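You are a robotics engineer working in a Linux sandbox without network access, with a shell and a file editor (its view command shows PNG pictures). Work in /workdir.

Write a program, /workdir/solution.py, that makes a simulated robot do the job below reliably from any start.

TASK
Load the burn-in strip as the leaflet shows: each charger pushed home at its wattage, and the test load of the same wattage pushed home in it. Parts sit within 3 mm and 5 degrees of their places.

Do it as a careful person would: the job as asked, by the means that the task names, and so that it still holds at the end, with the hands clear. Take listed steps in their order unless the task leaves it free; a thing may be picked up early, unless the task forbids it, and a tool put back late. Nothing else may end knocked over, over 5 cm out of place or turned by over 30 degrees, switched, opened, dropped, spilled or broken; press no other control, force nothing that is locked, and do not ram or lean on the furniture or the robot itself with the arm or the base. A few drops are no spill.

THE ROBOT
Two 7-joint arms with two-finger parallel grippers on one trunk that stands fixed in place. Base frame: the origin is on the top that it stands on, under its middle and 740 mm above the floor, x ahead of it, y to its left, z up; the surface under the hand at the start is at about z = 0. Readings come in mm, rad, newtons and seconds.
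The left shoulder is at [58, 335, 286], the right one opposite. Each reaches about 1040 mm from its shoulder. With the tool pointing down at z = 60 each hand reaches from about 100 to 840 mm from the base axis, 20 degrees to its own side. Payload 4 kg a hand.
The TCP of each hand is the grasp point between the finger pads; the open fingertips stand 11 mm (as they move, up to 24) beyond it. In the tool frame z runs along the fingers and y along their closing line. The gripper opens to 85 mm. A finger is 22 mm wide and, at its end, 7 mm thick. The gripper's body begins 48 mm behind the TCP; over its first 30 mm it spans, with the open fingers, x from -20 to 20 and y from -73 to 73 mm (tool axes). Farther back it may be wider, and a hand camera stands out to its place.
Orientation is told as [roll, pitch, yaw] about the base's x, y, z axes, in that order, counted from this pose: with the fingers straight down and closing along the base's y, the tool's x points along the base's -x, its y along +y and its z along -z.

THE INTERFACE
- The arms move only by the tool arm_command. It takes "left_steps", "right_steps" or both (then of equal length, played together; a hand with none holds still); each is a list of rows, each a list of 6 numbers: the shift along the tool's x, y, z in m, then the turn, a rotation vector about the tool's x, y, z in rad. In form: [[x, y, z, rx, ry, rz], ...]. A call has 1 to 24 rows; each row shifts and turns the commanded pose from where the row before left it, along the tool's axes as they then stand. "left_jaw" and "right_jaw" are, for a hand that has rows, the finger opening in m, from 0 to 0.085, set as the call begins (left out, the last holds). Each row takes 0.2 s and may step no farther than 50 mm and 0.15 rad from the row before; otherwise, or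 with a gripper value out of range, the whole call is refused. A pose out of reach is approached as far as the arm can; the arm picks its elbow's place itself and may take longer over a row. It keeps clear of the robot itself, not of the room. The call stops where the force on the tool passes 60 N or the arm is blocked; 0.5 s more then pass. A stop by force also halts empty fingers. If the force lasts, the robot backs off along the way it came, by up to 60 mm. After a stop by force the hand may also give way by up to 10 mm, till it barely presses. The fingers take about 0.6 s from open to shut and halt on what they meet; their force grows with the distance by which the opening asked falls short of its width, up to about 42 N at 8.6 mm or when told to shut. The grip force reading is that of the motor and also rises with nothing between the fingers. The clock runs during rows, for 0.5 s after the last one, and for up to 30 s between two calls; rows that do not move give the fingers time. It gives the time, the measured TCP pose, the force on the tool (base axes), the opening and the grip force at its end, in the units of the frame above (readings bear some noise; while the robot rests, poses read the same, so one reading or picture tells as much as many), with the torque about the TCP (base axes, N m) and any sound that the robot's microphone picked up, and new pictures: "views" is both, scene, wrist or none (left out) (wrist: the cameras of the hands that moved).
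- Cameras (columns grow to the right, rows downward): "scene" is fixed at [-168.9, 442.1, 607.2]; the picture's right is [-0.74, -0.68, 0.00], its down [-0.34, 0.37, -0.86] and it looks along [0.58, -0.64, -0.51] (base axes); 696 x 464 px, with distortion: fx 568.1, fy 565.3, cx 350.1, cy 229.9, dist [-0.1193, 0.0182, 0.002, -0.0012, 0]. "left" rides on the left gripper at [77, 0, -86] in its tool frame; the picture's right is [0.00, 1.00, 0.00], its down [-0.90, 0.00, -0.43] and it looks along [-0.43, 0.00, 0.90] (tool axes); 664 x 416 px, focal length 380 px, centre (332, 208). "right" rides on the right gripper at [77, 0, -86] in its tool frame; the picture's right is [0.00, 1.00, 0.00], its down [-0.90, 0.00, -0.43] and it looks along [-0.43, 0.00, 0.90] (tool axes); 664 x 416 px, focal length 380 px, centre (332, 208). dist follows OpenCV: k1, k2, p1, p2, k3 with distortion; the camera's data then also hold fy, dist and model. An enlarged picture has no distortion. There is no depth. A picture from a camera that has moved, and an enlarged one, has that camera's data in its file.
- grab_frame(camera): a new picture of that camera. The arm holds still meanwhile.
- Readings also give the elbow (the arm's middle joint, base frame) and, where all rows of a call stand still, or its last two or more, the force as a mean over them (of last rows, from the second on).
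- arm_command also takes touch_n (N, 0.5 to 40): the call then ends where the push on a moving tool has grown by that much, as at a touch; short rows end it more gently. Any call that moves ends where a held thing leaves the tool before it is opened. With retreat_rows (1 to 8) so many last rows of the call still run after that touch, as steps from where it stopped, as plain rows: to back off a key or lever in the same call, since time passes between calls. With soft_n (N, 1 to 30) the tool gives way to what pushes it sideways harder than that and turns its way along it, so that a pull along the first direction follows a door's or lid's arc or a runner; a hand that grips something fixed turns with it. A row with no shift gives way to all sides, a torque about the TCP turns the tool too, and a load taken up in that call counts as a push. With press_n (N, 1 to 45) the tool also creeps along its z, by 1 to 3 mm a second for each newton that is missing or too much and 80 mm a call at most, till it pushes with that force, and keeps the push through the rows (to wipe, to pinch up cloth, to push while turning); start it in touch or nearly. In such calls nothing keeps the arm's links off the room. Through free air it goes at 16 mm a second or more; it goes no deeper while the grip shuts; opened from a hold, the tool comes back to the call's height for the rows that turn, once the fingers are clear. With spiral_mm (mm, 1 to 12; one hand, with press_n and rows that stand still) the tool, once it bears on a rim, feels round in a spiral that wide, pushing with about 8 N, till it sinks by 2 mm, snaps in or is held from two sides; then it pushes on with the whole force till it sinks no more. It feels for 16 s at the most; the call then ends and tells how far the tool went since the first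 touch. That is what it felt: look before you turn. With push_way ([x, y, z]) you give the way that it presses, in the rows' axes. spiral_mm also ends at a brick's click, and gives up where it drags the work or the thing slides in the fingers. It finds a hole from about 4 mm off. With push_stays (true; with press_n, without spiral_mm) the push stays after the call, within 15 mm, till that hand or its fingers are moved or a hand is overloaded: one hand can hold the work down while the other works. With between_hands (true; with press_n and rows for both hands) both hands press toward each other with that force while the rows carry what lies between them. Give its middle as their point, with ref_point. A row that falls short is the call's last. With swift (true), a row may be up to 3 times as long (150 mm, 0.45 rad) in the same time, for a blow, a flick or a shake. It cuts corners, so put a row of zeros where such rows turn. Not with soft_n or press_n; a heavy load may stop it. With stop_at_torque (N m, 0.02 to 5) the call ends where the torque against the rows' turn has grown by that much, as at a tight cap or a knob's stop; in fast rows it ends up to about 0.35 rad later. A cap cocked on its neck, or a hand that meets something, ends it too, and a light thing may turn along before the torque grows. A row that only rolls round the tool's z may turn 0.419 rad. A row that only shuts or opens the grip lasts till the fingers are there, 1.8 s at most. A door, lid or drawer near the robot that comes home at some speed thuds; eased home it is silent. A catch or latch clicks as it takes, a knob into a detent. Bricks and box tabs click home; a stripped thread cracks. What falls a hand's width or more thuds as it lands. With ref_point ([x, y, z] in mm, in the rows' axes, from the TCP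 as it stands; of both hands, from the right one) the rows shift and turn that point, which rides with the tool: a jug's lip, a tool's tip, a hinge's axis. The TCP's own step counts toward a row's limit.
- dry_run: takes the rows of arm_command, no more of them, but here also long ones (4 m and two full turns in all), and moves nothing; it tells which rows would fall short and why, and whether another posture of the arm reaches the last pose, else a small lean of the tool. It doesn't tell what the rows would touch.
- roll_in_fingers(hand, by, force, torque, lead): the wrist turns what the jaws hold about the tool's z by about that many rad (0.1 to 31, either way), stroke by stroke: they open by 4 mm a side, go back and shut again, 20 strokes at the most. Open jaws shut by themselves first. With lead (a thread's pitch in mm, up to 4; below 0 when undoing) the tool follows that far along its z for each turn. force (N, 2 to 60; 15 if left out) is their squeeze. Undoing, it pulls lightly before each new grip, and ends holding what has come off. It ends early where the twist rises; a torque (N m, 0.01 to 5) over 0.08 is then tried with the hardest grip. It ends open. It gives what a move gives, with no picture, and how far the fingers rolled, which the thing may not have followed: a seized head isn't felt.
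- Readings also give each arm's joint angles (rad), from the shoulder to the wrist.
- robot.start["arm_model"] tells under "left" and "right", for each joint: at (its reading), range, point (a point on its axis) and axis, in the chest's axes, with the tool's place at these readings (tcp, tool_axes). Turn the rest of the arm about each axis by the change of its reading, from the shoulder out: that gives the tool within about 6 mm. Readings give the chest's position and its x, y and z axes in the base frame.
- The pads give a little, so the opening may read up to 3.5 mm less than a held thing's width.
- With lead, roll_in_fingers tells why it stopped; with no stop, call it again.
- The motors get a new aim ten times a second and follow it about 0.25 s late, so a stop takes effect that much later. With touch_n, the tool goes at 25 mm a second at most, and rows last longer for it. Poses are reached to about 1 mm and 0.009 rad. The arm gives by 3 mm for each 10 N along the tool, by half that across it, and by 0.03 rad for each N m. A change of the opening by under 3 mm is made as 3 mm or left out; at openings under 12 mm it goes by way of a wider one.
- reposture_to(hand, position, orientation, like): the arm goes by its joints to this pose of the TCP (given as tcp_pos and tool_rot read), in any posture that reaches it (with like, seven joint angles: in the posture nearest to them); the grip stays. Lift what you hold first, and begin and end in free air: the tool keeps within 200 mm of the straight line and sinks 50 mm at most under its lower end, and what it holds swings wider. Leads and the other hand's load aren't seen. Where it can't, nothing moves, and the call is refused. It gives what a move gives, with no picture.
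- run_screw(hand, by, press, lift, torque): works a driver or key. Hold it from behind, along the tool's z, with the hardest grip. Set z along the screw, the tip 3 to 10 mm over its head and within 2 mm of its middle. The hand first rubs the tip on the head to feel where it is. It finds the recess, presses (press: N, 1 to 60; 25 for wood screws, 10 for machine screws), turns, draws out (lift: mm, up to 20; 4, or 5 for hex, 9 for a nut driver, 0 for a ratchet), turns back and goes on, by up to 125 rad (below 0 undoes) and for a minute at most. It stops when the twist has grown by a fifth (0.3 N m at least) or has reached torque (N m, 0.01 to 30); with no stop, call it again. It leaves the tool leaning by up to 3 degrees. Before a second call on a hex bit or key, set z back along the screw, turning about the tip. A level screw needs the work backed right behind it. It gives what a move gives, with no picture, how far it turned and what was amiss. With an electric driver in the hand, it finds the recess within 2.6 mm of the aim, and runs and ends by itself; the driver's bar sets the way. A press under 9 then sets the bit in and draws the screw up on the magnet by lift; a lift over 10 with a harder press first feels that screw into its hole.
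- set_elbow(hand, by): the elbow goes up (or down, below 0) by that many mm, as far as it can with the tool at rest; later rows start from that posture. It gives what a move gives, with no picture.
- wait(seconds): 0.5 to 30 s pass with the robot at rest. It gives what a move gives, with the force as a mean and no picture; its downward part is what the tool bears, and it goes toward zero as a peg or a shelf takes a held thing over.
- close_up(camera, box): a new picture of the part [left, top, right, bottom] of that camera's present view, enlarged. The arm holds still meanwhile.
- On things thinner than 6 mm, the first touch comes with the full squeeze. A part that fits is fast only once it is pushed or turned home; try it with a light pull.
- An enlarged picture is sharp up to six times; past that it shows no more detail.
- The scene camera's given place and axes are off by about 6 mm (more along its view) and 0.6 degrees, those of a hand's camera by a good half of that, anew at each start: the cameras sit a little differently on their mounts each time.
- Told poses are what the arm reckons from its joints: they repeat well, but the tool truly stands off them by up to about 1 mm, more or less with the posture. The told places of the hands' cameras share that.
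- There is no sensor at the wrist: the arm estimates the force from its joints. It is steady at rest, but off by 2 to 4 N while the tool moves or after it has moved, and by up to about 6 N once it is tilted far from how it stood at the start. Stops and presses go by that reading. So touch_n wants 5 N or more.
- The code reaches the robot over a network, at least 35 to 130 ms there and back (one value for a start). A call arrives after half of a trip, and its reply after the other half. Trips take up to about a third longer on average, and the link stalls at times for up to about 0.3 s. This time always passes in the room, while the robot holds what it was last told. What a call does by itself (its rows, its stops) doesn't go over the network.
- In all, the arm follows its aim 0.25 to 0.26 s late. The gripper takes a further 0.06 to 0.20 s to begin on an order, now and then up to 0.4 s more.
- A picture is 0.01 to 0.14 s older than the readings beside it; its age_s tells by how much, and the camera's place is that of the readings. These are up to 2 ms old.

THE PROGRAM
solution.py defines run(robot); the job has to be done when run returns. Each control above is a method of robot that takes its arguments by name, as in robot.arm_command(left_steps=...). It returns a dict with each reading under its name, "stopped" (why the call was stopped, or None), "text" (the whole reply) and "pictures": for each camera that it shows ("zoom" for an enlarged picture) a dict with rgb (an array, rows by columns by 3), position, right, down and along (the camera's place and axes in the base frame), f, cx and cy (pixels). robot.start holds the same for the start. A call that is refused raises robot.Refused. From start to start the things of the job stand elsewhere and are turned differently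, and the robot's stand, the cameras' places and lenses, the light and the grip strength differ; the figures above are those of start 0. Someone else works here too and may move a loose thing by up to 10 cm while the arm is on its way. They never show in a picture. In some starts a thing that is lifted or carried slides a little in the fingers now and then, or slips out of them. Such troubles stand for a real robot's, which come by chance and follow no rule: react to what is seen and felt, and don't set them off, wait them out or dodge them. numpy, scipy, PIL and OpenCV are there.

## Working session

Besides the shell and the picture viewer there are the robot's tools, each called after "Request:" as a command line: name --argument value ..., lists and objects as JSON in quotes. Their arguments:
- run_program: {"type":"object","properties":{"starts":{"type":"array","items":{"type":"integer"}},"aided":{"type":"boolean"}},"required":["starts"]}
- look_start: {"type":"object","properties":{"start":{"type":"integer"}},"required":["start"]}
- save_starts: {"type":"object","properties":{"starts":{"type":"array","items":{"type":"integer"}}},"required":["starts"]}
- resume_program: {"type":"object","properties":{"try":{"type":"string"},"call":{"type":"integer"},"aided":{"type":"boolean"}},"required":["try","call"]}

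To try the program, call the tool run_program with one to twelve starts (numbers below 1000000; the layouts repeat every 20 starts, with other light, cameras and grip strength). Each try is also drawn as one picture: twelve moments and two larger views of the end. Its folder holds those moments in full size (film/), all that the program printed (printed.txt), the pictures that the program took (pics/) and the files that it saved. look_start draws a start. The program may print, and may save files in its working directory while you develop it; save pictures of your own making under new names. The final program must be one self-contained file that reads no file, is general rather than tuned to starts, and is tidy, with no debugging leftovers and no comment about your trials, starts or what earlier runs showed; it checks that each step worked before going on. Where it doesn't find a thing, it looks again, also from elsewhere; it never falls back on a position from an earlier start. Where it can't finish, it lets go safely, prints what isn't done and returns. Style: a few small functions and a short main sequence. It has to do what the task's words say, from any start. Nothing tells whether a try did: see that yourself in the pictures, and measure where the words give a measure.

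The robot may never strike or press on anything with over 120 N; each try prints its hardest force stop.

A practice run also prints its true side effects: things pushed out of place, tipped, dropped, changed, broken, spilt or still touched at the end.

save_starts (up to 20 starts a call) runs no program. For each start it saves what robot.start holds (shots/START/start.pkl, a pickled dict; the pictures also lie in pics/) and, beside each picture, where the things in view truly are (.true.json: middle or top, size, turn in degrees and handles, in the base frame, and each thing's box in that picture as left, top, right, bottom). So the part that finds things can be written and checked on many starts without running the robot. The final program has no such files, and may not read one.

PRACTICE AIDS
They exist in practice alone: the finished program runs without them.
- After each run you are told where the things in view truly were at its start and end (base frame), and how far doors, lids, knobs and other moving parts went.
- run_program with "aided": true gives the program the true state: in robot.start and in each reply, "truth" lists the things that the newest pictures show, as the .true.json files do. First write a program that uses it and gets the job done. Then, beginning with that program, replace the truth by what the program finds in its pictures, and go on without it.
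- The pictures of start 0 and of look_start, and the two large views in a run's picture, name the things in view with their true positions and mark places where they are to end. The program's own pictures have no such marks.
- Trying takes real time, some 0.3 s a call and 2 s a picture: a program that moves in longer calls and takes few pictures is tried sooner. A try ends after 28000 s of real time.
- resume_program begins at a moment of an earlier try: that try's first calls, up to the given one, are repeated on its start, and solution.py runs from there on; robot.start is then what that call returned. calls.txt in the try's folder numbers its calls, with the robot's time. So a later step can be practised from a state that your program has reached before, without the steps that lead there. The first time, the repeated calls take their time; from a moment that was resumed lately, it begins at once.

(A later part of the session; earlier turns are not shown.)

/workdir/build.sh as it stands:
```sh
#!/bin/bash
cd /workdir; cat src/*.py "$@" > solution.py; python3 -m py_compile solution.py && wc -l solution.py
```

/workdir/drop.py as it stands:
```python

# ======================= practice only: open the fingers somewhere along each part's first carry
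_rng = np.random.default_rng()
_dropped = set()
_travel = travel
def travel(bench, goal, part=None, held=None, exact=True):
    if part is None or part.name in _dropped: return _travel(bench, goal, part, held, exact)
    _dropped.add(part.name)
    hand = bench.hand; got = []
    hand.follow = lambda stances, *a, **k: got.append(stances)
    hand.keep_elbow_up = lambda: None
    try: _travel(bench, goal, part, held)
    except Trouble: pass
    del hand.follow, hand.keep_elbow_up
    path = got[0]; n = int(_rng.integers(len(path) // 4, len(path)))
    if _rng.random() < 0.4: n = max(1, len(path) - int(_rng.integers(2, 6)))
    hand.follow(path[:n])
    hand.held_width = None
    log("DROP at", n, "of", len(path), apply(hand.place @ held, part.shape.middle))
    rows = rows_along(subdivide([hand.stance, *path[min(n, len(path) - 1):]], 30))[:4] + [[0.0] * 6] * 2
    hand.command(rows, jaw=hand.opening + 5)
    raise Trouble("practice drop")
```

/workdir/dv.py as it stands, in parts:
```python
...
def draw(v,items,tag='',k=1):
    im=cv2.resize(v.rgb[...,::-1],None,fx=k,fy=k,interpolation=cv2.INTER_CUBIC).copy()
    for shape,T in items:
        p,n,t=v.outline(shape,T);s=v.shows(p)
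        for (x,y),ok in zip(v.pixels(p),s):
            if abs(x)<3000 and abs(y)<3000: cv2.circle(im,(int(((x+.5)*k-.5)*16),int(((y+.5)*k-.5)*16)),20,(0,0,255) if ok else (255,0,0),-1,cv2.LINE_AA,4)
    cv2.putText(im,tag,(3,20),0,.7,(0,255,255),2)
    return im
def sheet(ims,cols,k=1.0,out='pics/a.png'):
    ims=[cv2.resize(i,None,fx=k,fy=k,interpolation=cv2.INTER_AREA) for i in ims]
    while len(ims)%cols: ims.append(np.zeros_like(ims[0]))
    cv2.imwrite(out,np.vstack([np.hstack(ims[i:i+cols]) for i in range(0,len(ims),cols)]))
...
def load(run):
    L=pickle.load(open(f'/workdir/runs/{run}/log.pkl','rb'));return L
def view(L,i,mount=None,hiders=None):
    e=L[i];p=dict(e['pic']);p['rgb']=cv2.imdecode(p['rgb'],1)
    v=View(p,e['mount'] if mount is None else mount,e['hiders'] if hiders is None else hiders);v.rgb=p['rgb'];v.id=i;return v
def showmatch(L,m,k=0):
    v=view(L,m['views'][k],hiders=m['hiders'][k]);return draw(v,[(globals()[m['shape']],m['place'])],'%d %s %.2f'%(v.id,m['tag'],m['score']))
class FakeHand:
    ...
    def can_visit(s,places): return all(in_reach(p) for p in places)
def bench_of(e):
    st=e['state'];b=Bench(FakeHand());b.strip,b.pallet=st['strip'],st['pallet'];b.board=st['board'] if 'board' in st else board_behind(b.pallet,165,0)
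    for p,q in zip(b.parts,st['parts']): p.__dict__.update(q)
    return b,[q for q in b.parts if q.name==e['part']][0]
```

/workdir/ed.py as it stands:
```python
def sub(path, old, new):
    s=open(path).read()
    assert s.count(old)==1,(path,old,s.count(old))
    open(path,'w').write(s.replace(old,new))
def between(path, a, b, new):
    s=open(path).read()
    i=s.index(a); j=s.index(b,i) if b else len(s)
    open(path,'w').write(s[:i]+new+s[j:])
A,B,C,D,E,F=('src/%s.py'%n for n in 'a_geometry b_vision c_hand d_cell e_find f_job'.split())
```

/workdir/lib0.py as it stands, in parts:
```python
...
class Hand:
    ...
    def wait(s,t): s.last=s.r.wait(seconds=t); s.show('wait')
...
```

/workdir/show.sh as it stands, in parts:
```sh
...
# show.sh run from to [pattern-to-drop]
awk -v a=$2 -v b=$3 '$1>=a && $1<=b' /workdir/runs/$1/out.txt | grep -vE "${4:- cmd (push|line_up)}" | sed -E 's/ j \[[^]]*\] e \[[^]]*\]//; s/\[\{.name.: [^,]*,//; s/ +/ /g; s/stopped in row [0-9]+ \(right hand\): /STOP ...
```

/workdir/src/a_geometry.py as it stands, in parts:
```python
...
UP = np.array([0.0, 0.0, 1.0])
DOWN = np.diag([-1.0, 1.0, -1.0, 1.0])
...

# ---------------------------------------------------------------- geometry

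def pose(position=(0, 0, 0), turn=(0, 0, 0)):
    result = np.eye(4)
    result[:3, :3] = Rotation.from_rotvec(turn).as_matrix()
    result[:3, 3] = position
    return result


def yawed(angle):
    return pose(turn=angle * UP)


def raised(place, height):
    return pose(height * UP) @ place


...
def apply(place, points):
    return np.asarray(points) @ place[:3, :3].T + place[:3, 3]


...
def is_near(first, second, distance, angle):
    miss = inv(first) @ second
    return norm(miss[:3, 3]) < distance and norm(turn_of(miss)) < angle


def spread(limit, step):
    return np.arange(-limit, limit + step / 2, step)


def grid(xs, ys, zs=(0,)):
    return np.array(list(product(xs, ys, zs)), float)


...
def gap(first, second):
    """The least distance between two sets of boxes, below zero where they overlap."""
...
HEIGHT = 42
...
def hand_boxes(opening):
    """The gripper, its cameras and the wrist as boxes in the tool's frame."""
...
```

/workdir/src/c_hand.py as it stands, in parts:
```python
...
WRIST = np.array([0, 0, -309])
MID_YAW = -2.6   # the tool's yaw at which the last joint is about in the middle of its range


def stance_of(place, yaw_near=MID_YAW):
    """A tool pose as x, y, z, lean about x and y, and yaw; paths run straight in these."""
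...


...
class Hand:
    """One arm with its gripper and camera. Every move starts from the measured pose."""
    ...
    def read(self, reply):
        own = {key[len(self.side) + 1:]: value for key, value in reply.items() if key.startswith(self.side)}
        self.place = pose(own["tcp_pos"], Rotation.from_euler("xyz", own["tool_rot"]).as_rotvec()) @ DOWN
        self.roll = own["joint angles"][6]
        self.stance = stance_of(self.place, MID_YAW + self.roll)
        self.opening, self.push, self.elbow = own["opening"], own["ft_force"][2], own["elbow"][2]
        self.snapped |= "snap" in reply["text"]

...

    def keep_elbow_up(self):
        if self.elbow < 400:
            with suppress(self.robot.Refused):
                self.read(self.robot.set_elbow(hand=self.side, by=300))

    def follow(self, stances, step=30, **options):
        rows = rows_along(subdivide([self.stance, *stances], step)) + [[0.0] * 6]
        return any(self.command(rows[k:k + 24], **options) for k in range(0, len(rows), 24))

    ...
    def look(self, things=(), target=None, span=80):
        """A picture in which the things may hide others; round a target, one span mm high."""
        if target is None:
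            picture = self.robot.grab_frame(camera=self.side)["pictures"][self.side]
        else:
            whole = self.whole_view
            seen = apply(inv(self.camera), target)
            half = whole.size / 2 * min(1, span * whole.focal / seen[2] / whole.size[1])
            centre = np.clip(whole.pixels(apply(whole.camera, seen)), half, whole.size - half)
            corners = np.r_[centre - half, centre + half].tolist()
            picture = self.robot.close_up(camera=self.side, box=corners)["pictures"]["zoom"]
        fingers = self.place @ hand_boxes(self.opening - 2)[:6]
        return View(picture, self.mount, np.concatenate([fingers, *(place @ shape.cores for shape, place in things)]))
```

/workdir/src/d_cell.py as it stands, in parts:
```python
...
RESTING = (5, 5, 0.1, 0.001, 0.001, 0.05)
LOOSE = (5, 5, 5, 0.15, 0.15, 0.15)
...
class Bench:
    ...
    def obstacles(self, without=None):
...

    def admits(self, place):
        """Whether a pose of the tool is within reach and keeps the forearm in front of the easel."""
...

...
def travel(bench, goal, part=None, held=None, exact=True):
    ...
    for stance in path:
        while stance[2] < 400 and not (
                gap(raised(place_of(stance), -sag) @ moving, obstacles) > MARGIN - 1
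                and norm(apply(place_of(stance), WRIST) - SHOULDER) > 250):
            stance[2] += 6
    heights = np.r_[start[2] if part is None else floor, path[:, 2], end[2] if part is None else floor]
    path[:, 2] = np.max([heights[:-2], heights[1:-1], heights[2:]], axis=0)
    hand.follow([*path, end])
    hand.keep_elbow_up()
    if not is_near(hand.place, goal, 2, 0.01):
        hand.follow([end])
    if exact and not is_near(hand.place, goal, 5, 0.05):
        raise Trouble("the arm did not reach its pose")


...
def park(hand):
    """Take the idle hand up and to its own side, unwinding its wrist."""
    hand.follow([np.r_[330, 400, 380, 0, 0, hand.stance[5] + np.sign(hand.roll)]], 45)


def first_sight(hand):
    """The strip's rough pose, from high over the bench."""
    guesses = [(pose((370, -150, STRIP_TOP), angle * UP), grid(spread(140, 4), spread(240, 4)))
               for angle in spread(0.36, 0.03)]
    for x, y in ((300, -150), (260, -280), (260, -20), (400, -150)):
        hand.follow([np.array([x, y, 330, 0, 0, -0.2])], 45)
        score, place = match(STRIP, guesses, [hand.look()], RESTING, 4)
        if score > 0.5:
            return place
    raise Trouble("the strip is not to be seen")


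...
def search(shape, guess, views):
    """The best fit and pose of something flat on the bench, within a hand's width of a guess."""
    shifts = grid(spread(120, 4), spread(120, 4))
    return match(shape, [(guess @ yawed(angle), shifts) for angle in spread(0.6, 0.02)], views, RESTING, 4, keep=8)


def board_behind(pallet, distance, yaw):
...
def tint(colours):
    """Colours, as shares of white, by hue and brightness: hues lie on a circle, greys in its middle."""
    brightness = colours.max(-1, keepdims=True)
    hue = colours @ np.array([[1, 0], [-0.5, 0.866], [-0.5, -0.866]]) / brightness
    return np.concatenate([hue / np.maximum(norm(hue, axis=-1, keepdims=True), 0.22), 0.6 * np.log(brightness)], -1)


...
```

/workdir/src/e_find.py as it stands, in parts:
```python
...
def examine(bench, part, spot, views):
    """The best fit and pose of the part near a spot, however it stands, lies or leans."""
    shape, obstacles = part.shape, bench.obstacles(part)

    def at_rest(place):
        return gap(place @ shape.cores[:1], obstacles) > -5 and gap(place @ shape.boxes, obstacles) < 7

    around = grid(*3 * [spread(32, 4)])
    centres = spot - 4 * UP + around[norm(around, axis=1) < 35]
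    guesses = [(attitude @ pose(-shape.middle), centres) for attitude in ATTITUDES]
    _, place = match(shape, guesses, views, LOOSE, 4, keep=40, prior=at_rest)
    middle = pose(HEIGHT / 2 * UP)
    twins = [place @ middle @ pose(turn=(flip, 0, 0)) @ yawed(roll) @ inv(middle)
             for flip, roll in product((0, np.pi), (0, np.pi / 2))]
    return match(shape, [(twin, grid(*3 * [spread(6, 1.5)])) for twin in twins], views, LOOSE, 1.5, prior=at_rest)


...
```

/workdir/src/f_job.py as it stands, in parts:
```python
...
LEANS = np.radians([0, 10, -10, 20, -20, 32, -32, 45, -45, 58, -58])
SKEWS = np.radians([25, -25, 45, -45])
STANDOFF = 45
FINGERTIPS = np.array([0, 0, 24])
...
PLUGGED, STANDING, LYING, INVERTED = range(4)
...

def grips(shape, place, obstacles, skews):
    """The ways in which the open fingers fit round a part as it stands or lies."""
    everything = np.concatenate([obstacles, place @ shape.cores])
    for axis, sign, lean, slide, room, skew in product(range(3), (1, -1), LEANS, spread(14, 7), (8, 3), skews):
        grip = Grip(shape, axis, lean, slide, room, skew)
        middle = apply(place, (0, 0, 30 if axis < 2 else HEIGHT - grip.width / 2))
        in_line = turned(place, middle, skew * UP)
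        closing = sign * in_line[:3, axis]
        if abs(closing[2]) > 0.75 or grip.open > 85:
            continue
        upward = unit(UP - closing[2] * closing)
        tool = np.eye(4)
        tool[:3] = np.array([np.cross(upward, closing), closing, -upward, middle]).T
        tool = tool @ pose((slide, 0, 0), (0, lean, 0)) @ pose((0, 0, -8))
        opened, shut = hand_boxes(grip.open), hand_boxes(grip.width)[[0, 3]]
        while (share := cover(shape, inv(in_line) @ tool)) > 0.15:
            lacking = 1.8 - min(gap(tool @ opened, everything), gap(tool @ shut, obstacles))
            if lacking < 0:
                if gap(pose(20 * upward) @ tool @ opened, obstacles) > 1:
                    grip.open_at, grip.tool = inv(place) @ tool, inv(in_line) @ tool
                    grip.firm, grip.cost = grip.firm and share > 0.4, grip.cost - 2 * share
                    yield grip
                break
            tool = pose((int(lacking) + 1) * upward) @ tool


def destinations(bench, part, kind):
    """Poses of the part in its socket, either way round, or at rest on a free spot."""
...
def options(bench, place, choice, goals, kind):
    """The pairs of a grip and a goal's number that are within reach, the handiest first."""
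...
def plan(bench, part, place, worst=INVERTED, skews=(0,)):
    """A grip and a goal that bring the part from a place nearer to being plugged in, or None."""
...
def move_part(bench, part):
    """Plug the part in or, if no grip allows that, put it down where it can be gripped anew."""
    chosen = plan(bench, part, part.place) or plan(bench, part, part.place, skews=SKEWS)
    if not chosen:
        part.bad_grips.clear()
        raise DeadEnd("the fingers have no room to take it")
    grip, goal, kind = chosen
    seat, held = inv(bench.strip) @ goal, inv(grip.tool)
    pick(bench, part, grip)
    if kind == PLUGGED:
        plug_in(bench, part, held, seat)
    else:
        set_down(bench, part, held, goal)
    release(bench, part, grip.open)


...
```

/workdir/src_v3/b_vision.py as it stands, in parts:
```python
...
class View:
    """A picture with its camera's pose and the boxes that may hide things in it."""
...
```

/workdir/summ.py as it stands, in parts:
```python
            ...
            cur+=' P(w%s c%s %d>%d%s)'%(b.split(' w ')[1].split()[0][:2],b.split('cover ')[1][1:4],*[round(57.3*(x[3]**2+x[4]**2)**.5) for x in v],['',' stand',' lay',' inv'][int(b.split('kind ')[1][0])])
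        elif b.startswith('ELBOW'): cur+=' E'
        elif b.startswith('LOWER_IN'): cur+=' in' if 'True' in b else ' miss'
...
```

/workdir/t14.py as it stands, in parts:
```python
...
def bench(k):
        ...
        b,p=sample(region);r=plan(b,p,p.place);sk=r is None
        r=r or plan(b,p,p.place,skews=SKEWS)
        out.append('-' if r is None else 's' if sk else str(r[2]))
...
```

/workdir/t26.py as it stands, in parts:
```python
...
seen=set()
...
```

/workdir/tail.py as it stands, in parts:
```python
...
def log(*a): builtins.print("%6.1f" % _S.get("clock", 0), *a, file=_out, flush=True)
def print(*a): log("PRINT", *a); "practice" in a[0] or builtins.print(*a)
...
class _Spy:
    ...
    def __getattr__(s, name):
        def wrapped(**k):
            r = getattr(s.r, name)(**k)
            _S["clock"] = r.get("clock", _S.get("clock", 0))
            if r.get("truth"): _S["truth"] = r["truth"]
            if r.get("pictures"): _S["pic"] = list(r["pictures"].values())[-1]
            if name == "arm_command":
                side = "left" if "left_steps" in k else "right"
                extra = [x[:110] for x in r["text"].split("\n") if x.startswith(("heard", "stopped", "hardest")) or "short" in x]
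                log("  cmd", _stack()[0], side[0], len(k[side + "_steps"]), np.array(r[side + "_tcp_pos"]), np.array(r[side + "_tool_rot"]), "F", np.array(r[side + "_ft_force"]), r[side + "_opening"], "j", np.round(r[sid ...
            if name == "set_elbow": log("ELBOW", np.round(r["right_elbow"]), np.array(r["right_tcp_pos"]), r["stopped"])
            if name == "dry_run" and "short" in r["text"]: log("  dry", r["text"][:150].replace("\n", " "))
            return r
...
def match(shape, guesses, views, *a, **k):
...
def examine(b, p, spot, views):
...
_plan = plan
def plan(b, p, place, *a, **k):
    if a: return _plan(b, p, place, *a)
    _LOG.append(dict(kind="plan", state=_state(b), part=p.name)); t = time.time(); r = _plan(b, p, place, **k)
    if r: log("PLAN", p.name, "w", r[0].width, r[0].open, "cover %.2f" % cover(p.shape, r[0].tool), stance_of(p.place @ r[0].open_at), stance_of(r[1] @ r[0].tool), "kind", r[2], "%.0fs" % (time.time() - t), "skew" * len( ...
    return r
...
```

```bash
cd /workdir; python3 summ.py 018_start42 | grep "!" | cut -c1-620; python3 summ.py 018_start47 | grep "!" | cut -c1-500; grep -h " dry " runs/018_start42/out.txt | cut -c8-130 | sed -E 's/[0-9]+/N/g' | sort | uniq -c | sort -rn | head -5; grep -c ELBOW runs/018_*/out.txt; grep -E "cmd pick .*stopped" runs/018_start42/out.txt | sed -E 's/ +/ /g; s/the force.*//' | head -12
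```

```text
187.2 gold: P(w24 c.76 10>10) drop[368 -26 152] x0.69[333 -26 20]z-0.0T[318 -25 20]90 P(w24 c.56 0>0 lay) P(w24 c.27 32>58 stand) P(w24 c.80 0>0) !on the socket's face x0.37 x0.00 x0.00 x0.00 x0.32 x0.36 x0.00 x0.79[321 -29 38]z-1.0T[321 -30 38]180 !room to take it x0.00 x0.42 x0.00 x0.00 x0.36 x0.00 x0.00 x0.80[321 -29 37]z-1.0T[321 -30 38]180 !room to take it x0.43 x0.00 x0.00 x0.00 x0.36 x0.00 x0.37 x0.81[321 -29 37]z-1.0T[321 -30 38]180 !room to take it
2413.2 pink: P(w32 c.48 0>0) drop[315 -75 98 ] x0.81[322 -28 27]z-0.0T[322 -29 27]90 P(w58 c.60 0>0 lay) !on the way down x0.72[322 -28 27]z-0.0T[322 -29 27]90 P(w58 c.60 0>0 lay) !on the way down x0.79[321 -30 26]z-0.0T[322 -30 27]90 P(w58 c.64 20>20 lay) !on the way down x0.81[321 -32 26]z-0.0T[321 -32 27]90 P(w58 c.64 20>20 lay) !on the way down x0.80[321 -32 27]z-0.0T[321 -32 27]90 P(w58 c.49 20>20 lay) !on the way down x0.80[321 -32 27]z-0.0T[321 -32 27]90 P(w58 c.40 0>0 lay) !on the way down x0.82[320 -34 27]z-0.0T[321 -35 27]90 P(w58 c.60 0>0 lay) !on the way down x0.78[319 -36 26 ]z-0.0T[320 -37 27]90 P(w
3708.9 orange: P(w24 c.76 10>10) drop[342 -269 154] x0.80[370 -247 66]z-0.0T[370 -248 66]90 P(w51 c.30 0>0 lay) !not close on it x0.75[364 -243 66 ]z-0.0T[364 -244 66]90 !room to take it x0.75[364 -243 66]z-0.0T[364 -244 66]90 !room to take it x0.76[364 -243 66]z-0.0T[364 -244 66]90 !room to take it !W orange test load END real 6306 s
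997.5 silver: P(w24 c.80 0>0) drop[399 -148 154] x0.32 x0.35 x0.00 x0.26 x0.44 x0.00 x0.35 x0.00 x0.36 x0.00 x0.28 x0.00 x0.40 x0.00 !not to be found x0.00 x0.00 x0.00 x0.00 x0.00 x0.27 x0.66[402 -128 107]z-0.6T[402 -128 107]129 P(w14 c.35 14>31 lay) P(w14 c.45 45>45 stand) E P(w24 c.80 0>0) in push+s
2233.8 orange: P(w24 c.76 10>10) drop[401 -268 153] x0.75[399 -266 120]z1.0T[400 -267 121]6 P(w24 c.77 6>2) in push+s !test loads are home. END real 4117 s
    680   dry right hand would fall short: row N, N (row N: joint N, N at its end (N is at the shoulder); short by N.N mm and N.N
    336   dry right hand would fall short: row N, N, N (row N: joint N, N at its end (N is at the shoulder); short by N.N mm and 
    230   dry right hand would fall short: row N, N, N (row N: joint N, N at its end (N is at the shoulder); short by N.N mm and N
    180   dry right hand would fall short: row N, N, N, N (row N: joint N, N at its end (N is at the shoulder); short by N.N mm an
    150   dry right hand would fall short: row N, N, N, N, N, N (row N: joint N, N at its end (N is at the shoulder); short by N.N
runs/018_start42/out.txt:4
runs/018_start47/out.txt:4
runs/018_start48/out.txt:4
runs/018_start49/out.txt:4
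runs/018_start53/out.txt:5
runs/018_start58/out.txt:4
2497.8 cmd pick r 9 [322.9 -27.3 49.8] [ 0.01 0. -0. ] F [ 1.8 -0.6 2.3] 74.5 j [-2.1 -0.6 -2.8 2. -0.4 0.6 2.7] e [ 175. -110. 626.] stopped in row 8 (right hand): 
2568.2 cmd pick r 10 [321.9 -27.4 49.7] [-0.01 -0. 3.14] F [-0.5 -1.3 2.6] 74.8 j [-1.7 -0.8 -2.2 2. -0.9 0.9 0.1] e [ 88. -18. 568.] stopped in row 9 (right hand): 
2640.8 cmd pick r 9 [320.3 -25.9 51.1] [ 0.02 -0.35 -0.02] F [0.5 0.2 1.1] 74.5 j [-1.7 -0.6 -2.6 2.2 -0.1 0.2 2.2] e [ 82. -79. 623.] stopped in row 8 (right hand): 
2713.0 cmd pick r 9 [318.7 -30.6 52. ] [-0.01 0.35 3.11] F [ 0.2 -0.1 2.9] 74.5 j [-1.4 -0.8 -2.1 2.2 -1.1 0.4 0. ] e [ -4. -27. 571.] stopped in row 8 (right hand): 
2788.2 cmd pick r 10 [325.5 -30.9 53. ] [ 0.01 0.34 -0.02] F [ 1. -0.8 1.7] 74.5 j [-2.3 -0.8 -2.8 1.8 -0.5 1. 2.9] e [ 244. -106. 591.] stopped in row 10 (right hand): 
2858.6 cmd pick r 9 [307.3 -30.6 49.4] [ 0.01 0. -0.02] F [ 0.8 -1.1 2.2] 74.8 j [-2.1 -0.6 -2.8 2. -0.4 0.5 2.7] e [ 166. -111. 630.] stopped in row 8 (right hand): 
2930.2 cmd pick r 10 [314.2 -33. 50. ] [-0.01 0. 3.08] F [ 1.9 -1.8 2.8] 74.5 j [-1.7 -0.8 -2.2 2. -0.9 0.8 0. ] e [ 82. -22. 572.] stopped in row 8 (right hand): 
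3006.6 cmd pick r 10 [326.6 -36.1 49.9] [-0.01 0. 3.05] F [ 0.5 -0.9 2.3] 74.5 j [-1.7 -0.8 -2.2 2. -0.9 0.8 0. ] e [ 95. -24. 573.] stopped in row 8 (right hand): 
3080.9 cmd pick r 9 [310.9 -32.2 48.2] [ 0.03 -0.35 -0.1 ] F [0. 0. 1.] 74.8 j [-1.7 -0.6 -2.6 2.2 -0. 0.2 2.1] e [ 73. -75. 621.] stopped in row 9 (right hand): 
3153.5 cmd pick r 10 [315.5 -36.4 54. ] [ 0.01 -0.79 -0.1 ] F [1.1 0.8 1.3] 74.5 j [-1.4 -0.8 -2.6 2.3 1.5 0.4 0.1] e [-21. -24. 564.] stopped in row 7 (right hand): 
3227.9 cmd pick r 9 [305.1 -33. 47. ] [-0.02 0.34 3.05] F [ 0.2 -0.4 2. ] 74.5 j [-1.4 -0.8 -2.2 2.2 -1.1 0.4 -0.1] e [-10. -29. 572.] stopped in row 9 (right hand): 
```

```bash
cd /workdir && cat > t29.py <<'EOF'
from dv import *
L=load('018_start42')
for name in ('gold','orange'):
    e=[e for e in L if e['kind']=='plan' and name in e['part']][-1]
    b,p=bench_of(e);p.bad_grips=[];rel=inv(b.pallet)@p.place;t=time.time()
    G=list(grips(p.shape,p.place,b.obstacles(p),(0,)))
    r=plan(b,p,p.place)
    print(name,apply(rel,p.shape.middle).round(),rel[:3,2].round(2),len(G),r and (r[0].width,r[2],stance_of(p.place@r[0].open_at),stance_of(r[1]@r[0].tool)),time.time()-t)
EOF
python3 t29.py; awk '$1>700 && $1<1000' runs/018_start42/out.txt | grep -E " dry " | cut -c8-150 | sed -E 's/right hand would fall short: row [0-9, ]*//; s/short by.*//; s/row [0-9]+//' | sort | uniq -c | sort -rn | head -8;  awk '$1>700 && $1<1000' runs/018_start42/out.txt | grep -B1 -m1 "EXAMINE.* 0.79" | head -1 | cut -c1-100; awk '$1>600 && $1<1000' runs/018_start42/out.txt | grep "cmd" | tail -n 300 | awk 'NR%25==0' | sed -E 's/ +/ /g' | cut -c1-150
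```

```text
gold [ -9. 121.  17.] [ 0.  0. -1.] 112 (np.float64(14.5), 2, array([321.48 , -40.926,  54.771,   0.558,   0.003,  -4.707]), array([ 370.581, -421.135,   35.239,    1.012,    0.001,   -1.57 ])) 4.505918264389038
orange [ 42. -95.  55.] [ 0.99 -0.15 -0.  ] 0 None 1.7031333446502686
      4   dry (: joint 3, 7 at its end (1 is at the shoulder); 
 905.0 cmd travel r 12 [481.8 -88.2 169.5] [ 0.01 -0. 0.79] F [-0.4 -0.8 -0.9] 84.8 j [-2. -1.1 -1.6 1.6 -1.1 1.6 -2. ] e [188. 21. 479.]
```

```bash
cd /workdir && t=$(grep -m1 "PRINT.*no room" runs/018_start42/out.txt | awk '{print $1}'); echo $t; awk -v t=$t '$1==t' runs/018_start42/out.txt > o1.txt; grep -c " dry " o1.txt; grep " dry " o1.txt | cut -c8-150 | sed -E 's/right hand would fall short: row [0-9, ]*//; s/short by.*//; s/row [0-9]+//' | sort | uniq -c | sort -rn | head -6; grep cmd o1.txt | sed -E 's/ +/ /g' | cut -c1-150; grep " dry " o1.txt | tail -2; grep -E "ELBOW" runs/018_start42/out.txt; grep "cmd" runs/018_start42/out.txt | awk '$1<400' | awk 'NR%14==0' | sed -E 's/ +/ /g; s/F \[.*\] [0-9.]+ j/j/' | cut -c1-130
```

```text
673.9
802
    324   dry (: joint 1, 7 at its end (1 is at the shoulder); 
    298   dry (: joint 1, 6 at its end (1 is at the shoulder); 
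     66   dry (: joint 4 at its end (1 is at the shoulder); 
     32   dry (: joint 1 at its end (1 is at the shoulder); 
     24   dry (: joint 7 at its end (1 is at the shoulder); 
     24   dry (: joint 1, 6, 7 at its end (1 is at the shoulder); 
 673.9 cmd travel r 13 [320.1 -30.7 169.7] [ 0. 0. -0.79] F [-0.3 0. 0.2] 84.8 j [-2. -0.4 -2.6 1.9 -0.2 0.9 1.8] e [ 111. -167. 671.]
 673.9   dry right hand would fall short: row 7, 8 (row 7: joint 1, 6 at its end (1 is at the shoulder); short by 7.0 mm and 0.192 rad; another posture of the arm 
 673.9   dry right hand would fall short: row 7, 8 (row 7: joint 1 at its end (1 is at the shoulder); short by 9.0 mm and 0.262 rad; another posture of the arm rea
1883.4 ELBOW [267.  15. 410.] [380.  104.8  85.1] None
2081.6 ELBOW [191.  39. 440.] [371.  118.2  85.6] None
3331.7 ELBOW [260.  22. 403.] [380.  104.1  84.6] None
3536.3 ELBOW [201.  -1. 508.] [ 371.1 -376.2   74.6] None
 43.7 cmd set_jaw r 2 [261.3 -54.7 69.1] [ 0. 0.01 -1.57] j [ 0.3 0.7 -0.9 2.2 0.9 0.7 -0.3] e [ 318. -261. 611.]
 111.6 cmd set_jaw r 2 [330. -45.3 170.5] [-0. 0. -0.79] j [ 0.2 0.5 -0.9 1.9 0.5 1. 1.1] e [ 261. -297. 654.]
 148.8 cmd set_jaw r 2 [ 370.9 -395. 65.7] [0. 0. 0.01] j [-0.9 0.7 -0.9 2.2 0.9 0.7 2.4] e [ 223. -535. 615.]
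 171.7 cmd push r 2 [396.8 -28.9 102.4] [-0.01 -0. -1.57] j [ 0.4 0.7 -0.5 1.8 0.4 0.8 0.5] e [ 298. -239. 621.]
 187.2 cmd release r 4 [397.1 -28.5 130.8] [-0. 0. -1.57] j [ 0.4 0.6 -0.5 1.7 0.4 0.9 0.5] e [ 284. -250. 633.]
 223.2 cmd travel r 11 [389.5 0.2 332.1] [ 0. -0. -3.14] j [ 0.2 0.5 -0.9 1.3 0.4 1.5 -1.1] e [ 262. -287. 652.]
 288.1 cmd set_jaw r 2 [366.4 99. 39.6] [-0. -0.01 -0.79] j [ 0.6 0.9 -0.6 1.5 0.6 0.9 0.9] e [ 335. -144. 545.]
 318.4 cmd set_jaw r 2 [ 370.1 -416.1 97.3] [ 0.01 1.01 -1.56] j [-1.4 1.2 -1. 1.8 0.1 1.2 2. ] e [ 108. -722. 430.]
 348.8 cmd touch_beside r 11 [397.6 -29. 150.3] [ 0. -0.03 0. ] j [ 0.1 0.7 -1. 1.7 0.7 1.1 1.7] e [ 339. -307. 600.]
```

```bash
cd /workdir && cat > probe.py <<'EOF'

def run(robot):
    hand = Hand(robot, "right"); park(Hand(robot, "left"))
    def go(*s):
        hand.follow([np.array(s)]); hand.follow([np.array(s)])
        r = robot.wait(seconds=0.5); show(r, "at"); return r
    def show(r, tag):
        print(tag, np.round(r["right_tcp_pos"]), np.round(r["right_joint angles"], 1), np.round(r["right_elbow"]), r["clock"])
    for z in (332, 250):
        for s in ((260, -100, 332, 0, 0, -0.2), (260, -400, 332, 0, 0, -0.2), (340, -400, 332, 0, 0, -3.14), (340, -100, 332, 0, 0, -3.14), (320, -30, 170, 0, 0, -0.8)):
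            hand.follow([np.array(s)])
        show(robot.wait(seconds=0.5), "before")
        r = go(58 + (314 ** 2 - (398 - z) ** 2) ** 0.5, -335, z, 0, 0, -2.6)
        j = list(r["right_joint angles"]); j[2] -= j[0]; j[0] = 0
        r = robot.reposture_to(hand="right", position=r["right_tcp_pos"], orientation=r["right_tool_rot"], like=j)
        hand.read(r); show(r, "  re"); print(r["text"][:160].replace("\n", " "))
        go(320, -30, 170, 0, 0, -0.8); go(262, -420, 170, 0, 0, -0.8)
EOF
./build.sh probe.py
```

```text
1186 solution.py
```

Request:
run_program --starts '[7]' --aided true

```text
start 7: the program ran to its end; ended at 86 s after 33 calls; force stops 0; side effects: none; picture: runs/019_start7/film.png
truly, at the start (base frame, mm): white charger middle [262.0, -55.0, 44.0], turned -90.0 degrees; gold test load middle [262.0, -254.0, 41.0], turned -90.0 degrees; black charger middle [262.0, 125.0, 44.0], turned -90.0 degrees; red test load middle [262.0, -422.0, 41.0], turned -90.0 degrees; blue charger middle [262.0, -115.0, 44.0], turned -90.0 degrees; silver test load middle [262.0, -198.0, 41.0], turned -90.0 degrees; pink charger middle [262.0, 5.0, 44.0], turned -90.0 degrees; purple test load middle [262.0, -366.0, 41.0], turned -90.0 degrees; green charger middle [262.0, 65.0, 44.0], turned -90.0 degrees; orange test load middle [262.0, -310.0, 41.0], turned -90.0 degrees; burn-in leaflet middle [589.0, -110.0, 133.0], turned -86.0 degrees; burn-in strip middle [388.0, -150.0, 33.0], turned -90.0 degrees; burn-in pallet middle [330.0, -150.0, 16.0], turned -90.0 degrees; blue t-shirt middle [306.0, 453.0, 44.0], its own corners (two of the hem, then the upper outer ends) [[213.0, 445.0, 3.0], [317.0, 471.0, 2.0], [226.0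, 328.0, 12.0], [239.0, 512.0, 1.0]], the middle of its top edge [416.0, 422.0, 4.0], 12% lying open
truly, at the end (base frame, mm): white charger middle [262.0, -55.0, 44.0], turned -90.0 degrees; gold test load middle [262.0, -254.0, 41.0], turned -90.0 degrees; red test load middle [262.0, -422.0, 41.0], turned -90.0 degrees; blue charger middle [262.0, -115.0, 44.0], turned -90.0 degrees; silver test load middle [262.0, -198.0, 41.0], turned -90.0 degrees; pink charger middle [262.0, 5.0, 44.0], turned -90.0 degrees; purple test load middle [262.0, -366.0, 41.0], turned -90.0 degrees; green charger middle [262.0, 65.0, 44.0], turned -90.0 degrees; orange test load middle [262.0, -310.0, 41.0], turned -90.0 degrees; burn-in pallet middle [330.0, -150.0, 16.0], turned -90.0 degrees; burn-in strip middle [388.0, -150.0, 33.0], turned -90.0 degrees; blue t-shirt middle [306.0, 453.0, 44.0], its own corners (two of the hem, then the upper outer ends) [[213.0, 445.0, 3.0], [317.0, 471.0, 2.0], [226.0, 328.0, 12.0], [239.0, 512.0, 1.0]], the middle of its top edge [416.0, 422.0, 4.0], 12% lying open; parts bin middle [625.0, -600.0, 63.0], turned -90.0 degrees
before [320. -30. 170.] [-2.  -0.4 -2.7  1.9 -0.2  0.9  1.8] [ 112. -168.  671.] 21.6
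at [ 365. -335.  332.] [-2.1 -0.  -2.   1.8 -0.   1.4  0.7] [  60. -302.  706.] 27.0
  re [ 365. -335.  332.] [-0.7  0.  -0.7  1.8  0.   1.4  0.6] [  58. -338.  707.] 33.3
clock: 33.3 left_tcp_pos: [330.0, 399.8, 379.8] left_tool_rot: [0.0, 0.0, 0.997] left_ft_force: [0.0, -0.7, 0.0] left_wrist_torque: [0.08, 0.06, 0.02] left_open
at [320. -30. 171.] [ 0.2  0.6 -1.   1.9  0.6  1.   0.9] [ 286. -300.  639.] 38.7
at [ 262. -419.  170.] [-1.7  0.6 -1.7  2.3  0.7  1.   1.9] [  26. -550.  643.] 44.3
before [321. -31. 170.] [-2.  -0.4 -2.6  1.9 -0.2  0.9  1.8] [ 111. -165.  670.] 63.5
at [ 335. -334.  250.] [-2.1 -0.1 -1.9  2.  -0.1  1.1  0.7] [  60. -300.  706.] 68.9
  re [ 336. -335.  250.] [-0.7  0.  -0.7  2.   0.   1.1  0.6] [  58. -337.  707.] 75.0
clock: 75.0 left_tcp_pos: [330.0, 399.8, 379.8] left_tool_rot: [0.0, 0.0, 0.997] left_ft_force: [-0.1, -0.7, 0.3] left_wrist_torque: [0.08, 0.04, 0.02] left_ope
at [321. -30. 171.] [ 0.2  0.6 -1.   1.9  0.6  1.   0.9] [ 285. -299.  640.] 80.5
at [ 263. -420.  170.] [-1.7  0.5 -1.7  2.3  0.7  1.   1.9] [  27. -540.  649.] 86.1
```

```bash
cd /workdir && cat > t30.py <<'EOF'
from dv import *
L=load('018_start42')
e=[e for e in L if e['kind']=='examine' and 'gold' in e['part']][0]
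b,p=bench_of(e);vs=[view(L,i) for i in e['views']];T=e['place']
middle = pose(HEIGHT / 2 * UP)
for flip,roll in product((0,np.pi),(0,np.pi/2)):
    tw=T@middle@pose(turn=(flip,0,0))@yawed(roll)@inv(middle)
    s,U=match(p.shape,[(tw,grid(*3*[spread(6,1.5)]))],vs,LOOSE,1.5);print(flip,roll,s,apply(U,p.shape.middle),U[:3,2])
print(e['truth'])
ims=[draw(v,[(p.shape,T)]) for v in vs[:3]]
ms=[m for m in L if m['kind']=='match' and m['part']==e['part'] and m['shape']=='LOAD' and m['tag'] in('sight','pose_in_hand')]
print([(m['tag'],round(m['score'],2)) for m in ms])
ims+=[showmatch(L,m) for m in ms[3:6]]
sheet(ims,3,.7)
EOF
python3 t30.py
```

```text
0 0 0.660704889203183 [327.456 -26.206  20.898] [-0.992  0.119 -0.047]
0 1.5707963267948966 0.5539924002185711 [328.226 -26.67   17.905] [-0.979  0.149 -0.14 ]
3.141592653589793 0 0.6650429057710159 [327.145 -26.166  20.753] [ 0.993 -0.119  0.018]
3.141592653589793 1.5707963267948966 0.508158966265451 [327.407 -28.446  21.63 ] [ 0.99  -0.101  0.103]
[{'name': 'gold test load', 'centre': [318.0, -25.0, 20.0], 'size': [24.0, 15.0, 51.0], 'yaw': -97.0, 'tilt': 90, 'foot_top_z': [12.0, 27.0]}]
[('sight', np.float64(0.9)), ('sight', np.float64(0.74)), ('sight', np.float64(0.72)), ('sight', np.float64(0.59)), ('pose_in_hand', np.float64(0.61)), ('pose_in_hand', np.float64(0.61)), ('pose_in_hand', np.float64(0.67)), ('pose_in_hand', np.float64(0.67))]
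```

View /workdir/pics/a.png

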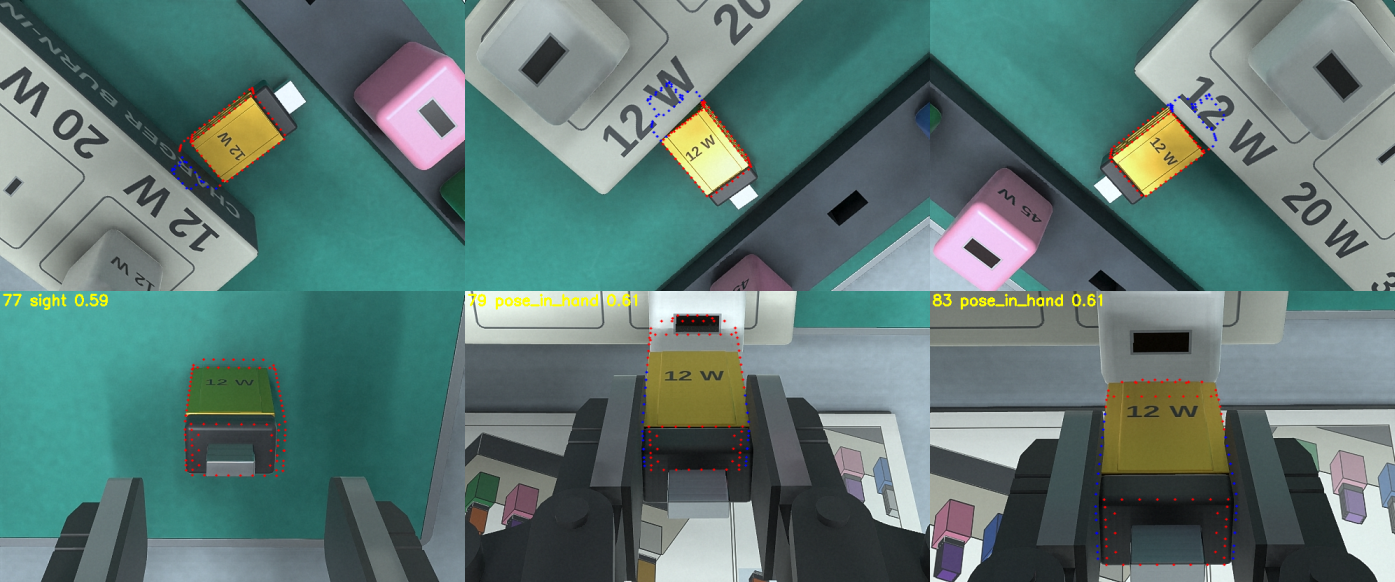

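```bash
cd /workdir && python3 - <<'EOF'
from ed import *
sub(E,'''        return gap(place @ shape.cores[:1], obstacles) > -5 and gap(place @ shape.boxes, obstacles) < 7
''','''        outside = shape.cores[:1] if place[2, 2] > 0.7 else shape.cores   # an upright plug may be in a hole
        return gap(place @ outside, obstacles) > -5 and gap(place @ shape.boxes, obstacles) < 7
''')
sub(E,'''    return match(shape, [(twin, grid(*3 * [spread(6, 1.5)])) for twin in twins], views, LOOSE, 1.5, prior=at_rest)
''','''    shifts = grid(spread(6, 1.5), spread(6, 1.5), spread(12, 1.5)) @ place[:3, :3].T
    return match(shape, [(twin, shifts) for twin in twins], views, LOOSE, 1.5, prior=at_rest)
''')
# posture
sub(C,'''        self.roll = own["joint angles"][6]
        self.stance = stance_of(self.place, MID_YAW + self.roll)
''','''        self.joints = own["joint angles"]
        self.stance = stance_of(self.place, MID_YAW + self.joints[6])
''')
sub(D,"np.sign(hand.roll)","np.sign(hand.joints[6])")
between(C,"    def keep_elbow_up","    def follow",'''    def raise_elbow(self):
        with suppress(self.robot.Refused):
            self.read(self.robot.set_elbow(hand=self.side, by=300))

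    def centre_shoulder(self):
        """Keep the tool's pose, with the shoulder's joints as near to their middles as may be."""
        angles = Rotation.from_matrix((self.place @ DOWN)[:3, :3]).as_euler("xyz")
        with suppress(self.robot.Refused):
            self.read(self.robot.reposture_to(hand=self.side, position=self.place[:3, 3].tolist(),
                                              orientation=angles.tolist(), like=[0, 0, 0, *self.joints[3:]]))

''')
sub(C,'''MID_YAW = -2.6   # the tool's yaw at which the last joint is about in the middle of its range
''','''MID_YAW = -2.6   # the tool's yaw at which the last joint is about in the middle of its range
UPRIGHT = pose((365, -335, 332), MID_YAW * UP) @ DOWN   # the tool's pose with the upper arm upright
''')
sub(D,'''    hand.keep_elbow_up()
''','''    if hand.elbow < 400:
        hand.raise_elbow()
''')
sub(D,'''def first_sight(hand):''','''def untwist(bench):
    """Turn the upper arm back, while it stands upright, if it has swung round and cramps the reach."""
    hand = bench.hand
    if abs(hand.joints[0]) > 1.5 or hand.joints[1] < 0:
        travel(bench, UPRIGHT)
        hand.raise_elbow()
        hand.centre_shoulder()


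def first_sight(hand):''')
# grips
sub(F,"SKEWS = np.radians([25, -25, 45, -45])\n",'''PLAIN = list(product(spread(14, 7), [0]))   # slides along the part and skews to its faces
CRAMPED = list(product(spread(15, 2.5), np.radians([0, 20, -20, 45, -45])))
''')
sub(F,"def grips(shape, place, obstacles, skews):","def grips(shape, place, obstacles, variants):")
sub(F,"for axis, sign, lean, slide, room, skew in product(range(3), (1, -1), LEANS, spread(14, 7), (8, 3), skews):","for axis, sign, lean, room, (slide, skew) in product(range(3), (1, -1), LEANS, (8, 3), variants):")
between(F,"def plan(","# ------",'''def plan(bench, part, place, worst=INVERTED, variants=PLAIN):
    """A grip and a goal that bring the part from a place nearer to being plugged in, or None."""
    obstacles = bench.obstacles(part)
    choice = [grip for grip in grips(part.shape, place, obstacles, variants) if bench.admits(place @ grip.open_at)
              and not any(is_near(place @ grip.open_at, bad, 10, 0.25) for bad in part.bad_grips)]
    choice = sorted(choice, key=lambda grip: grip.cost)[:700]
    for kind in range(worst + 1):
        goals, ruled_out = destinations(bench, part, kind), set()
        for grip, number in options(bench, place, choice, goals, kind):
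            pick, put, boxes = place @ grip.open_at, goals[number] @ grip.tool, hand_boxes(grip.open)
            way = (number, *grip.tool[:3, 1:3].round(1).flat)
            if {number, way} & ruled_out or gap(put @ boxes, obstacles) < 1 or gap(put @ boxes[6:], obstacles) < 6:
                continue
            if not bench.hand.can_visit([raised(pick, STANDOFF), pick, raised(put, STANDOFF), put]):
                ruled_out.add(way)
            elif kind == PLUGGED or plan(bench, part, goals[number], kind - 1):
                return grip, goals[number], kind
            else:
                ruled_out.add(number)
    return None


''')
sub(F,"    chosen = plan(bench, part, part.place) or plan(bench, part, part.place, skews=SKEWS)\n","    untwist(bench)\n    chosen = plan(bench, part, part.place) or plan(bench, part, part.place, variants=CRAMPED)\n")
sub('drop.py',"hand.keep_elbow_up = ","hand.raise_elbow = ")
sub('drop.py',"hand.keep_elbow_up\n","hand.raise_elbow\n")
sub('tail.py','''if name == "set_elbow": log("ELBOW", ''','''if name in ("set_elbow", "reposture_to"): log("ELBOW", name, np.round(r["right_joint angles"], 1), ''')
sub('summ.py',"cur+=' E'","cur+=' U' if 'repos' in b else ' E'")
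for f in ('t14.py','t26.py'):
    s=open(f).read().replace("skews=SKEWS","variants=CRAMPED").replace(",(0,))",",PLAIN)");open(f,'w').write(s)
s=open('t29.py').read().replace(",(0,))",",PLAIN)").replace("r=plan(b,p,p.place)","r=plan(b,p,p.place) or plan(b,p,p.place,variants=CRAMPED)");open('t29.py','w').write(s)
EOF
cat > t31.py <<'EOF'
from dv import *
import sys
for run in sys.argv[1:]:
    L=load(run);out=[];seen=set()
    for e in L:
        if e['kind']!='examine' or e['score']<.5: continue
        b,p=bench_of(e);old=e['place'];key=(p.name,tuple((apply(old,p.shape.middle)/15).round()))
        if key in seen: continue
        seen.add(key)
        s,T=examine(b,p,e['spot'],[view(L,i) for i in e['views']])
        d=norm((T-old)[:3,3]);a=T[:3,2]@old[:3,2]
        out.append('.' if d<2.5 and a>.99 and s>.56 else '\n  %s %.2f->%.2f %s->%s z%s truth %s\n'%(p.name,e['score'],s,apply(old,(0,0,(HEIGHT-p.plug)/2)).round(),apply(T,(0,0,(HEIGHT-p.plug)/2)).round(),T[:3,2].round(1),[(t['centre'],t['tilt']) for t in e['truth']]))
    print(run,''.join(out),flush=True)
EOF
python3 t29.py; (python3 t31.py 018_start42 018_start47 018_start48 015_start51 015_start33 > o1.txt 2>&1 &) ; (python3 t31.py 018_start49 018_start53 018_start58 015_start44 015_start46 > o2.txt 2>&1 &); sleep 500; cat o1.txt o2.txt
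```

```text
gold [ -9. 121.  17.] [ 0.  0. -1.] 112 (np.float64(14.5), 2, array([321.48 , -40.926,  54.771,   0.558,   0.003,  -4.707]), array([ 370.581, -421.135,   35.239,    1.012,    0.001,   -1.57 ])) 4.414573669433594
orange [ 42. -95.  55.] [ 0.99 -0.15 -0.  ] 0 None 9.341087818145752
018_start42 .
  12 W gold test load 0.69->0.67 [334. -27.  21.]->[318. -25.  20.] z[ 1.  -0.1  0.1] truth [([318.0, -25.0, 20.0], 90)]
..........
018_start47 ..........
018_start48 ..........
018_start49 ..........
018_start53 ..........
018_start58 ...........
```

```bash
cd /workdir && sed -i 's/CRAMPED = list(product(spread(15, 2.5),/CRAMPED = list(product(spread(24, 3),/' src/f_job.py && python3 t29.py; sleep 200; cat o1.txt o2.txt | tail -n +4; pgrep -f t31.py
```

```text
gold [ -9. 121.  17.] [ 0.  0. -1.] 112 (np.float64(14.5), 2, array([321.48 , -40.926,  54.771,   0.558,   0.003,  -4.707]), array([ 370.581, -421.135,   35.239,    1.012,    0.001,   -1.57 ])) 6.714603900909424
orange [ 42. -95.  55.] [ 0.99 -0.15 -0.  ] 0 (np.float64(14.5), 2, array([ 360.269, -243.054,   83.643,   -0.   ,    0.   ,   -0.145]), array([ 362.18 , -386.354,   41.   ,   -0.   ,   -0.   ,   -0.785])) 18.65002131462097
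018_start47 ..........
018_start48 ..........
015_start51 ..........
015_start33 .........
018_start49 ..........
018_start53 ..........
018_start58 ...........
015_start44 .........
015_start46 ..............
```

```bash
cd /workdir && (timeout 500 python3 t14.py 1 back 60 > o1.txt 2>&1 &) ; timeout 500 python3 t14.py 3 top,lane 40 > o2.txt 2>&1; sleep 30; cat o1.txt o2.txt; ./build.sh; awk 'length>112 {print FILENAME": "FNR": "length}' src/*.py; python3 - <<'EOF'
import ast,re
s=open('/workdir/solution.py').read();t=ast.parse(s)
names=set()
for n in ast.walk(t):
    if isinstance(n,(ast.FunctionDef,ast.ClassDef)): names.add(n.name)
    if isinstance(n,ast.Name) and isinstance(n.ctx,ast.Store): names.add(n.id)
    if isinstance(n,ast.Attribute) and isinstance(n.ctx,ast.Store): names.add(n.attr)
    if isinstance(n,ast.alias): names.add(n.asname or n.name)
print('unused',[n for n in names if len(re.findall(r'\b%s\b'%re.escape(n),s))<2])
print('long',[(n.name,n.end_lineno-n.lineno+1) for n in ast.walk(t) if isinstance(n,ast.FunctionDef) and n.end_lineno-n.lineno>22])
EOF
```

```text
  none back load 9 [133.  79.  -5.] z [-0.1 -1.   0. ] xz 1 0 board 167 pallet [ 330. -250.]
  none back load 9 [134. -63.  -5.] z [-0.2  1.   0. ] xz -1 0 board 161 pallet [ 280. -250.]
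back 2302203232122232200-023-3213132122322s2303122232221102s1s232 216s
top 2122111121211221211202222212221212222122 128s
lane 12120222212232s1122223212212322112223201 159s
1194 solution.py
src/c_hand.py: 126: 118
src/d_cell.py: 195: 115
src/d_cell.py: 233: 116
src/f_job.py: 92: 114
src/f_job.py: 100: 115
unused []
long [('refine', 25), ('travel', 31), ('suspects', 28), ('grips', 24)]
```

```bash
cd /workdir && python3 - <<'EOF'
from ed import *
sub(C,'''        fingers = self.place @ hand_boxes(self.opening - 2)[:6]
        return View(picture, self.mount, np.concatenate([fingers, *(place @ shape.cores for shape, place in things)]))
''','''        fingers = self.place @ hand_boxes(self.opening - 2)[:6]
        hiders = np.concatenate([fingers, *(place @ shape.cores for shape, place in things)])
        return View(picture, self.mount, hiders)
''')
sub(D,'''    shifts = grid(spread(120, 4), spread(120, 4))
    return match(shape, [(guess @ yawed(angle), shifts) for angle in spread(0.6, 0.02)], views, RESTING, 4, keep=8)
''','''    shifts = grid(spread(120, 4), spread(120, 4))
    guesses = [(guess @ yawed(angle), shifts) for angle in spread(0.6, 0.02)]
    return match(shape, guesses, views, RESTING, 4, keep=8)
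''')
sub(D,'''    return np.concatenate([hue / np.maximum(norm(hue, axis=-1, keepdims=True), 0.22), 0.6 * np.log(brightness)], -1)
''','''    hue /= np.maximum(norm(hue, axis=-1, keepdims=True), 0.22)
    return np.concatenate([hue, 0.6 * np.log(brightness)], -1)
''')
sub(F,'''    choice = [grip for grip in grips(part.shape, place, obstacles, variants) if bench.admits(place @ grip.open_at)
''','''    choice = [grip for grip in grips(part.shape, place, obstacles, variants)
              if bench.admits(place @ grip.open_at)
''')
sub(F,'''            if {number, way} & ruled_out or gap(put @ boxes, obstacles) < 1 or gap(put @ boxes[6:], obstacles) < 6:
''','''            if ({number, way} & ruled_out
                    or gap(put @ boxes, obstacles) < 1 or gap(put @ boxes[6:], obstacles) < 6):
''')
EOF
./build.sh tail.py
```

```text
1292 solution.py
```

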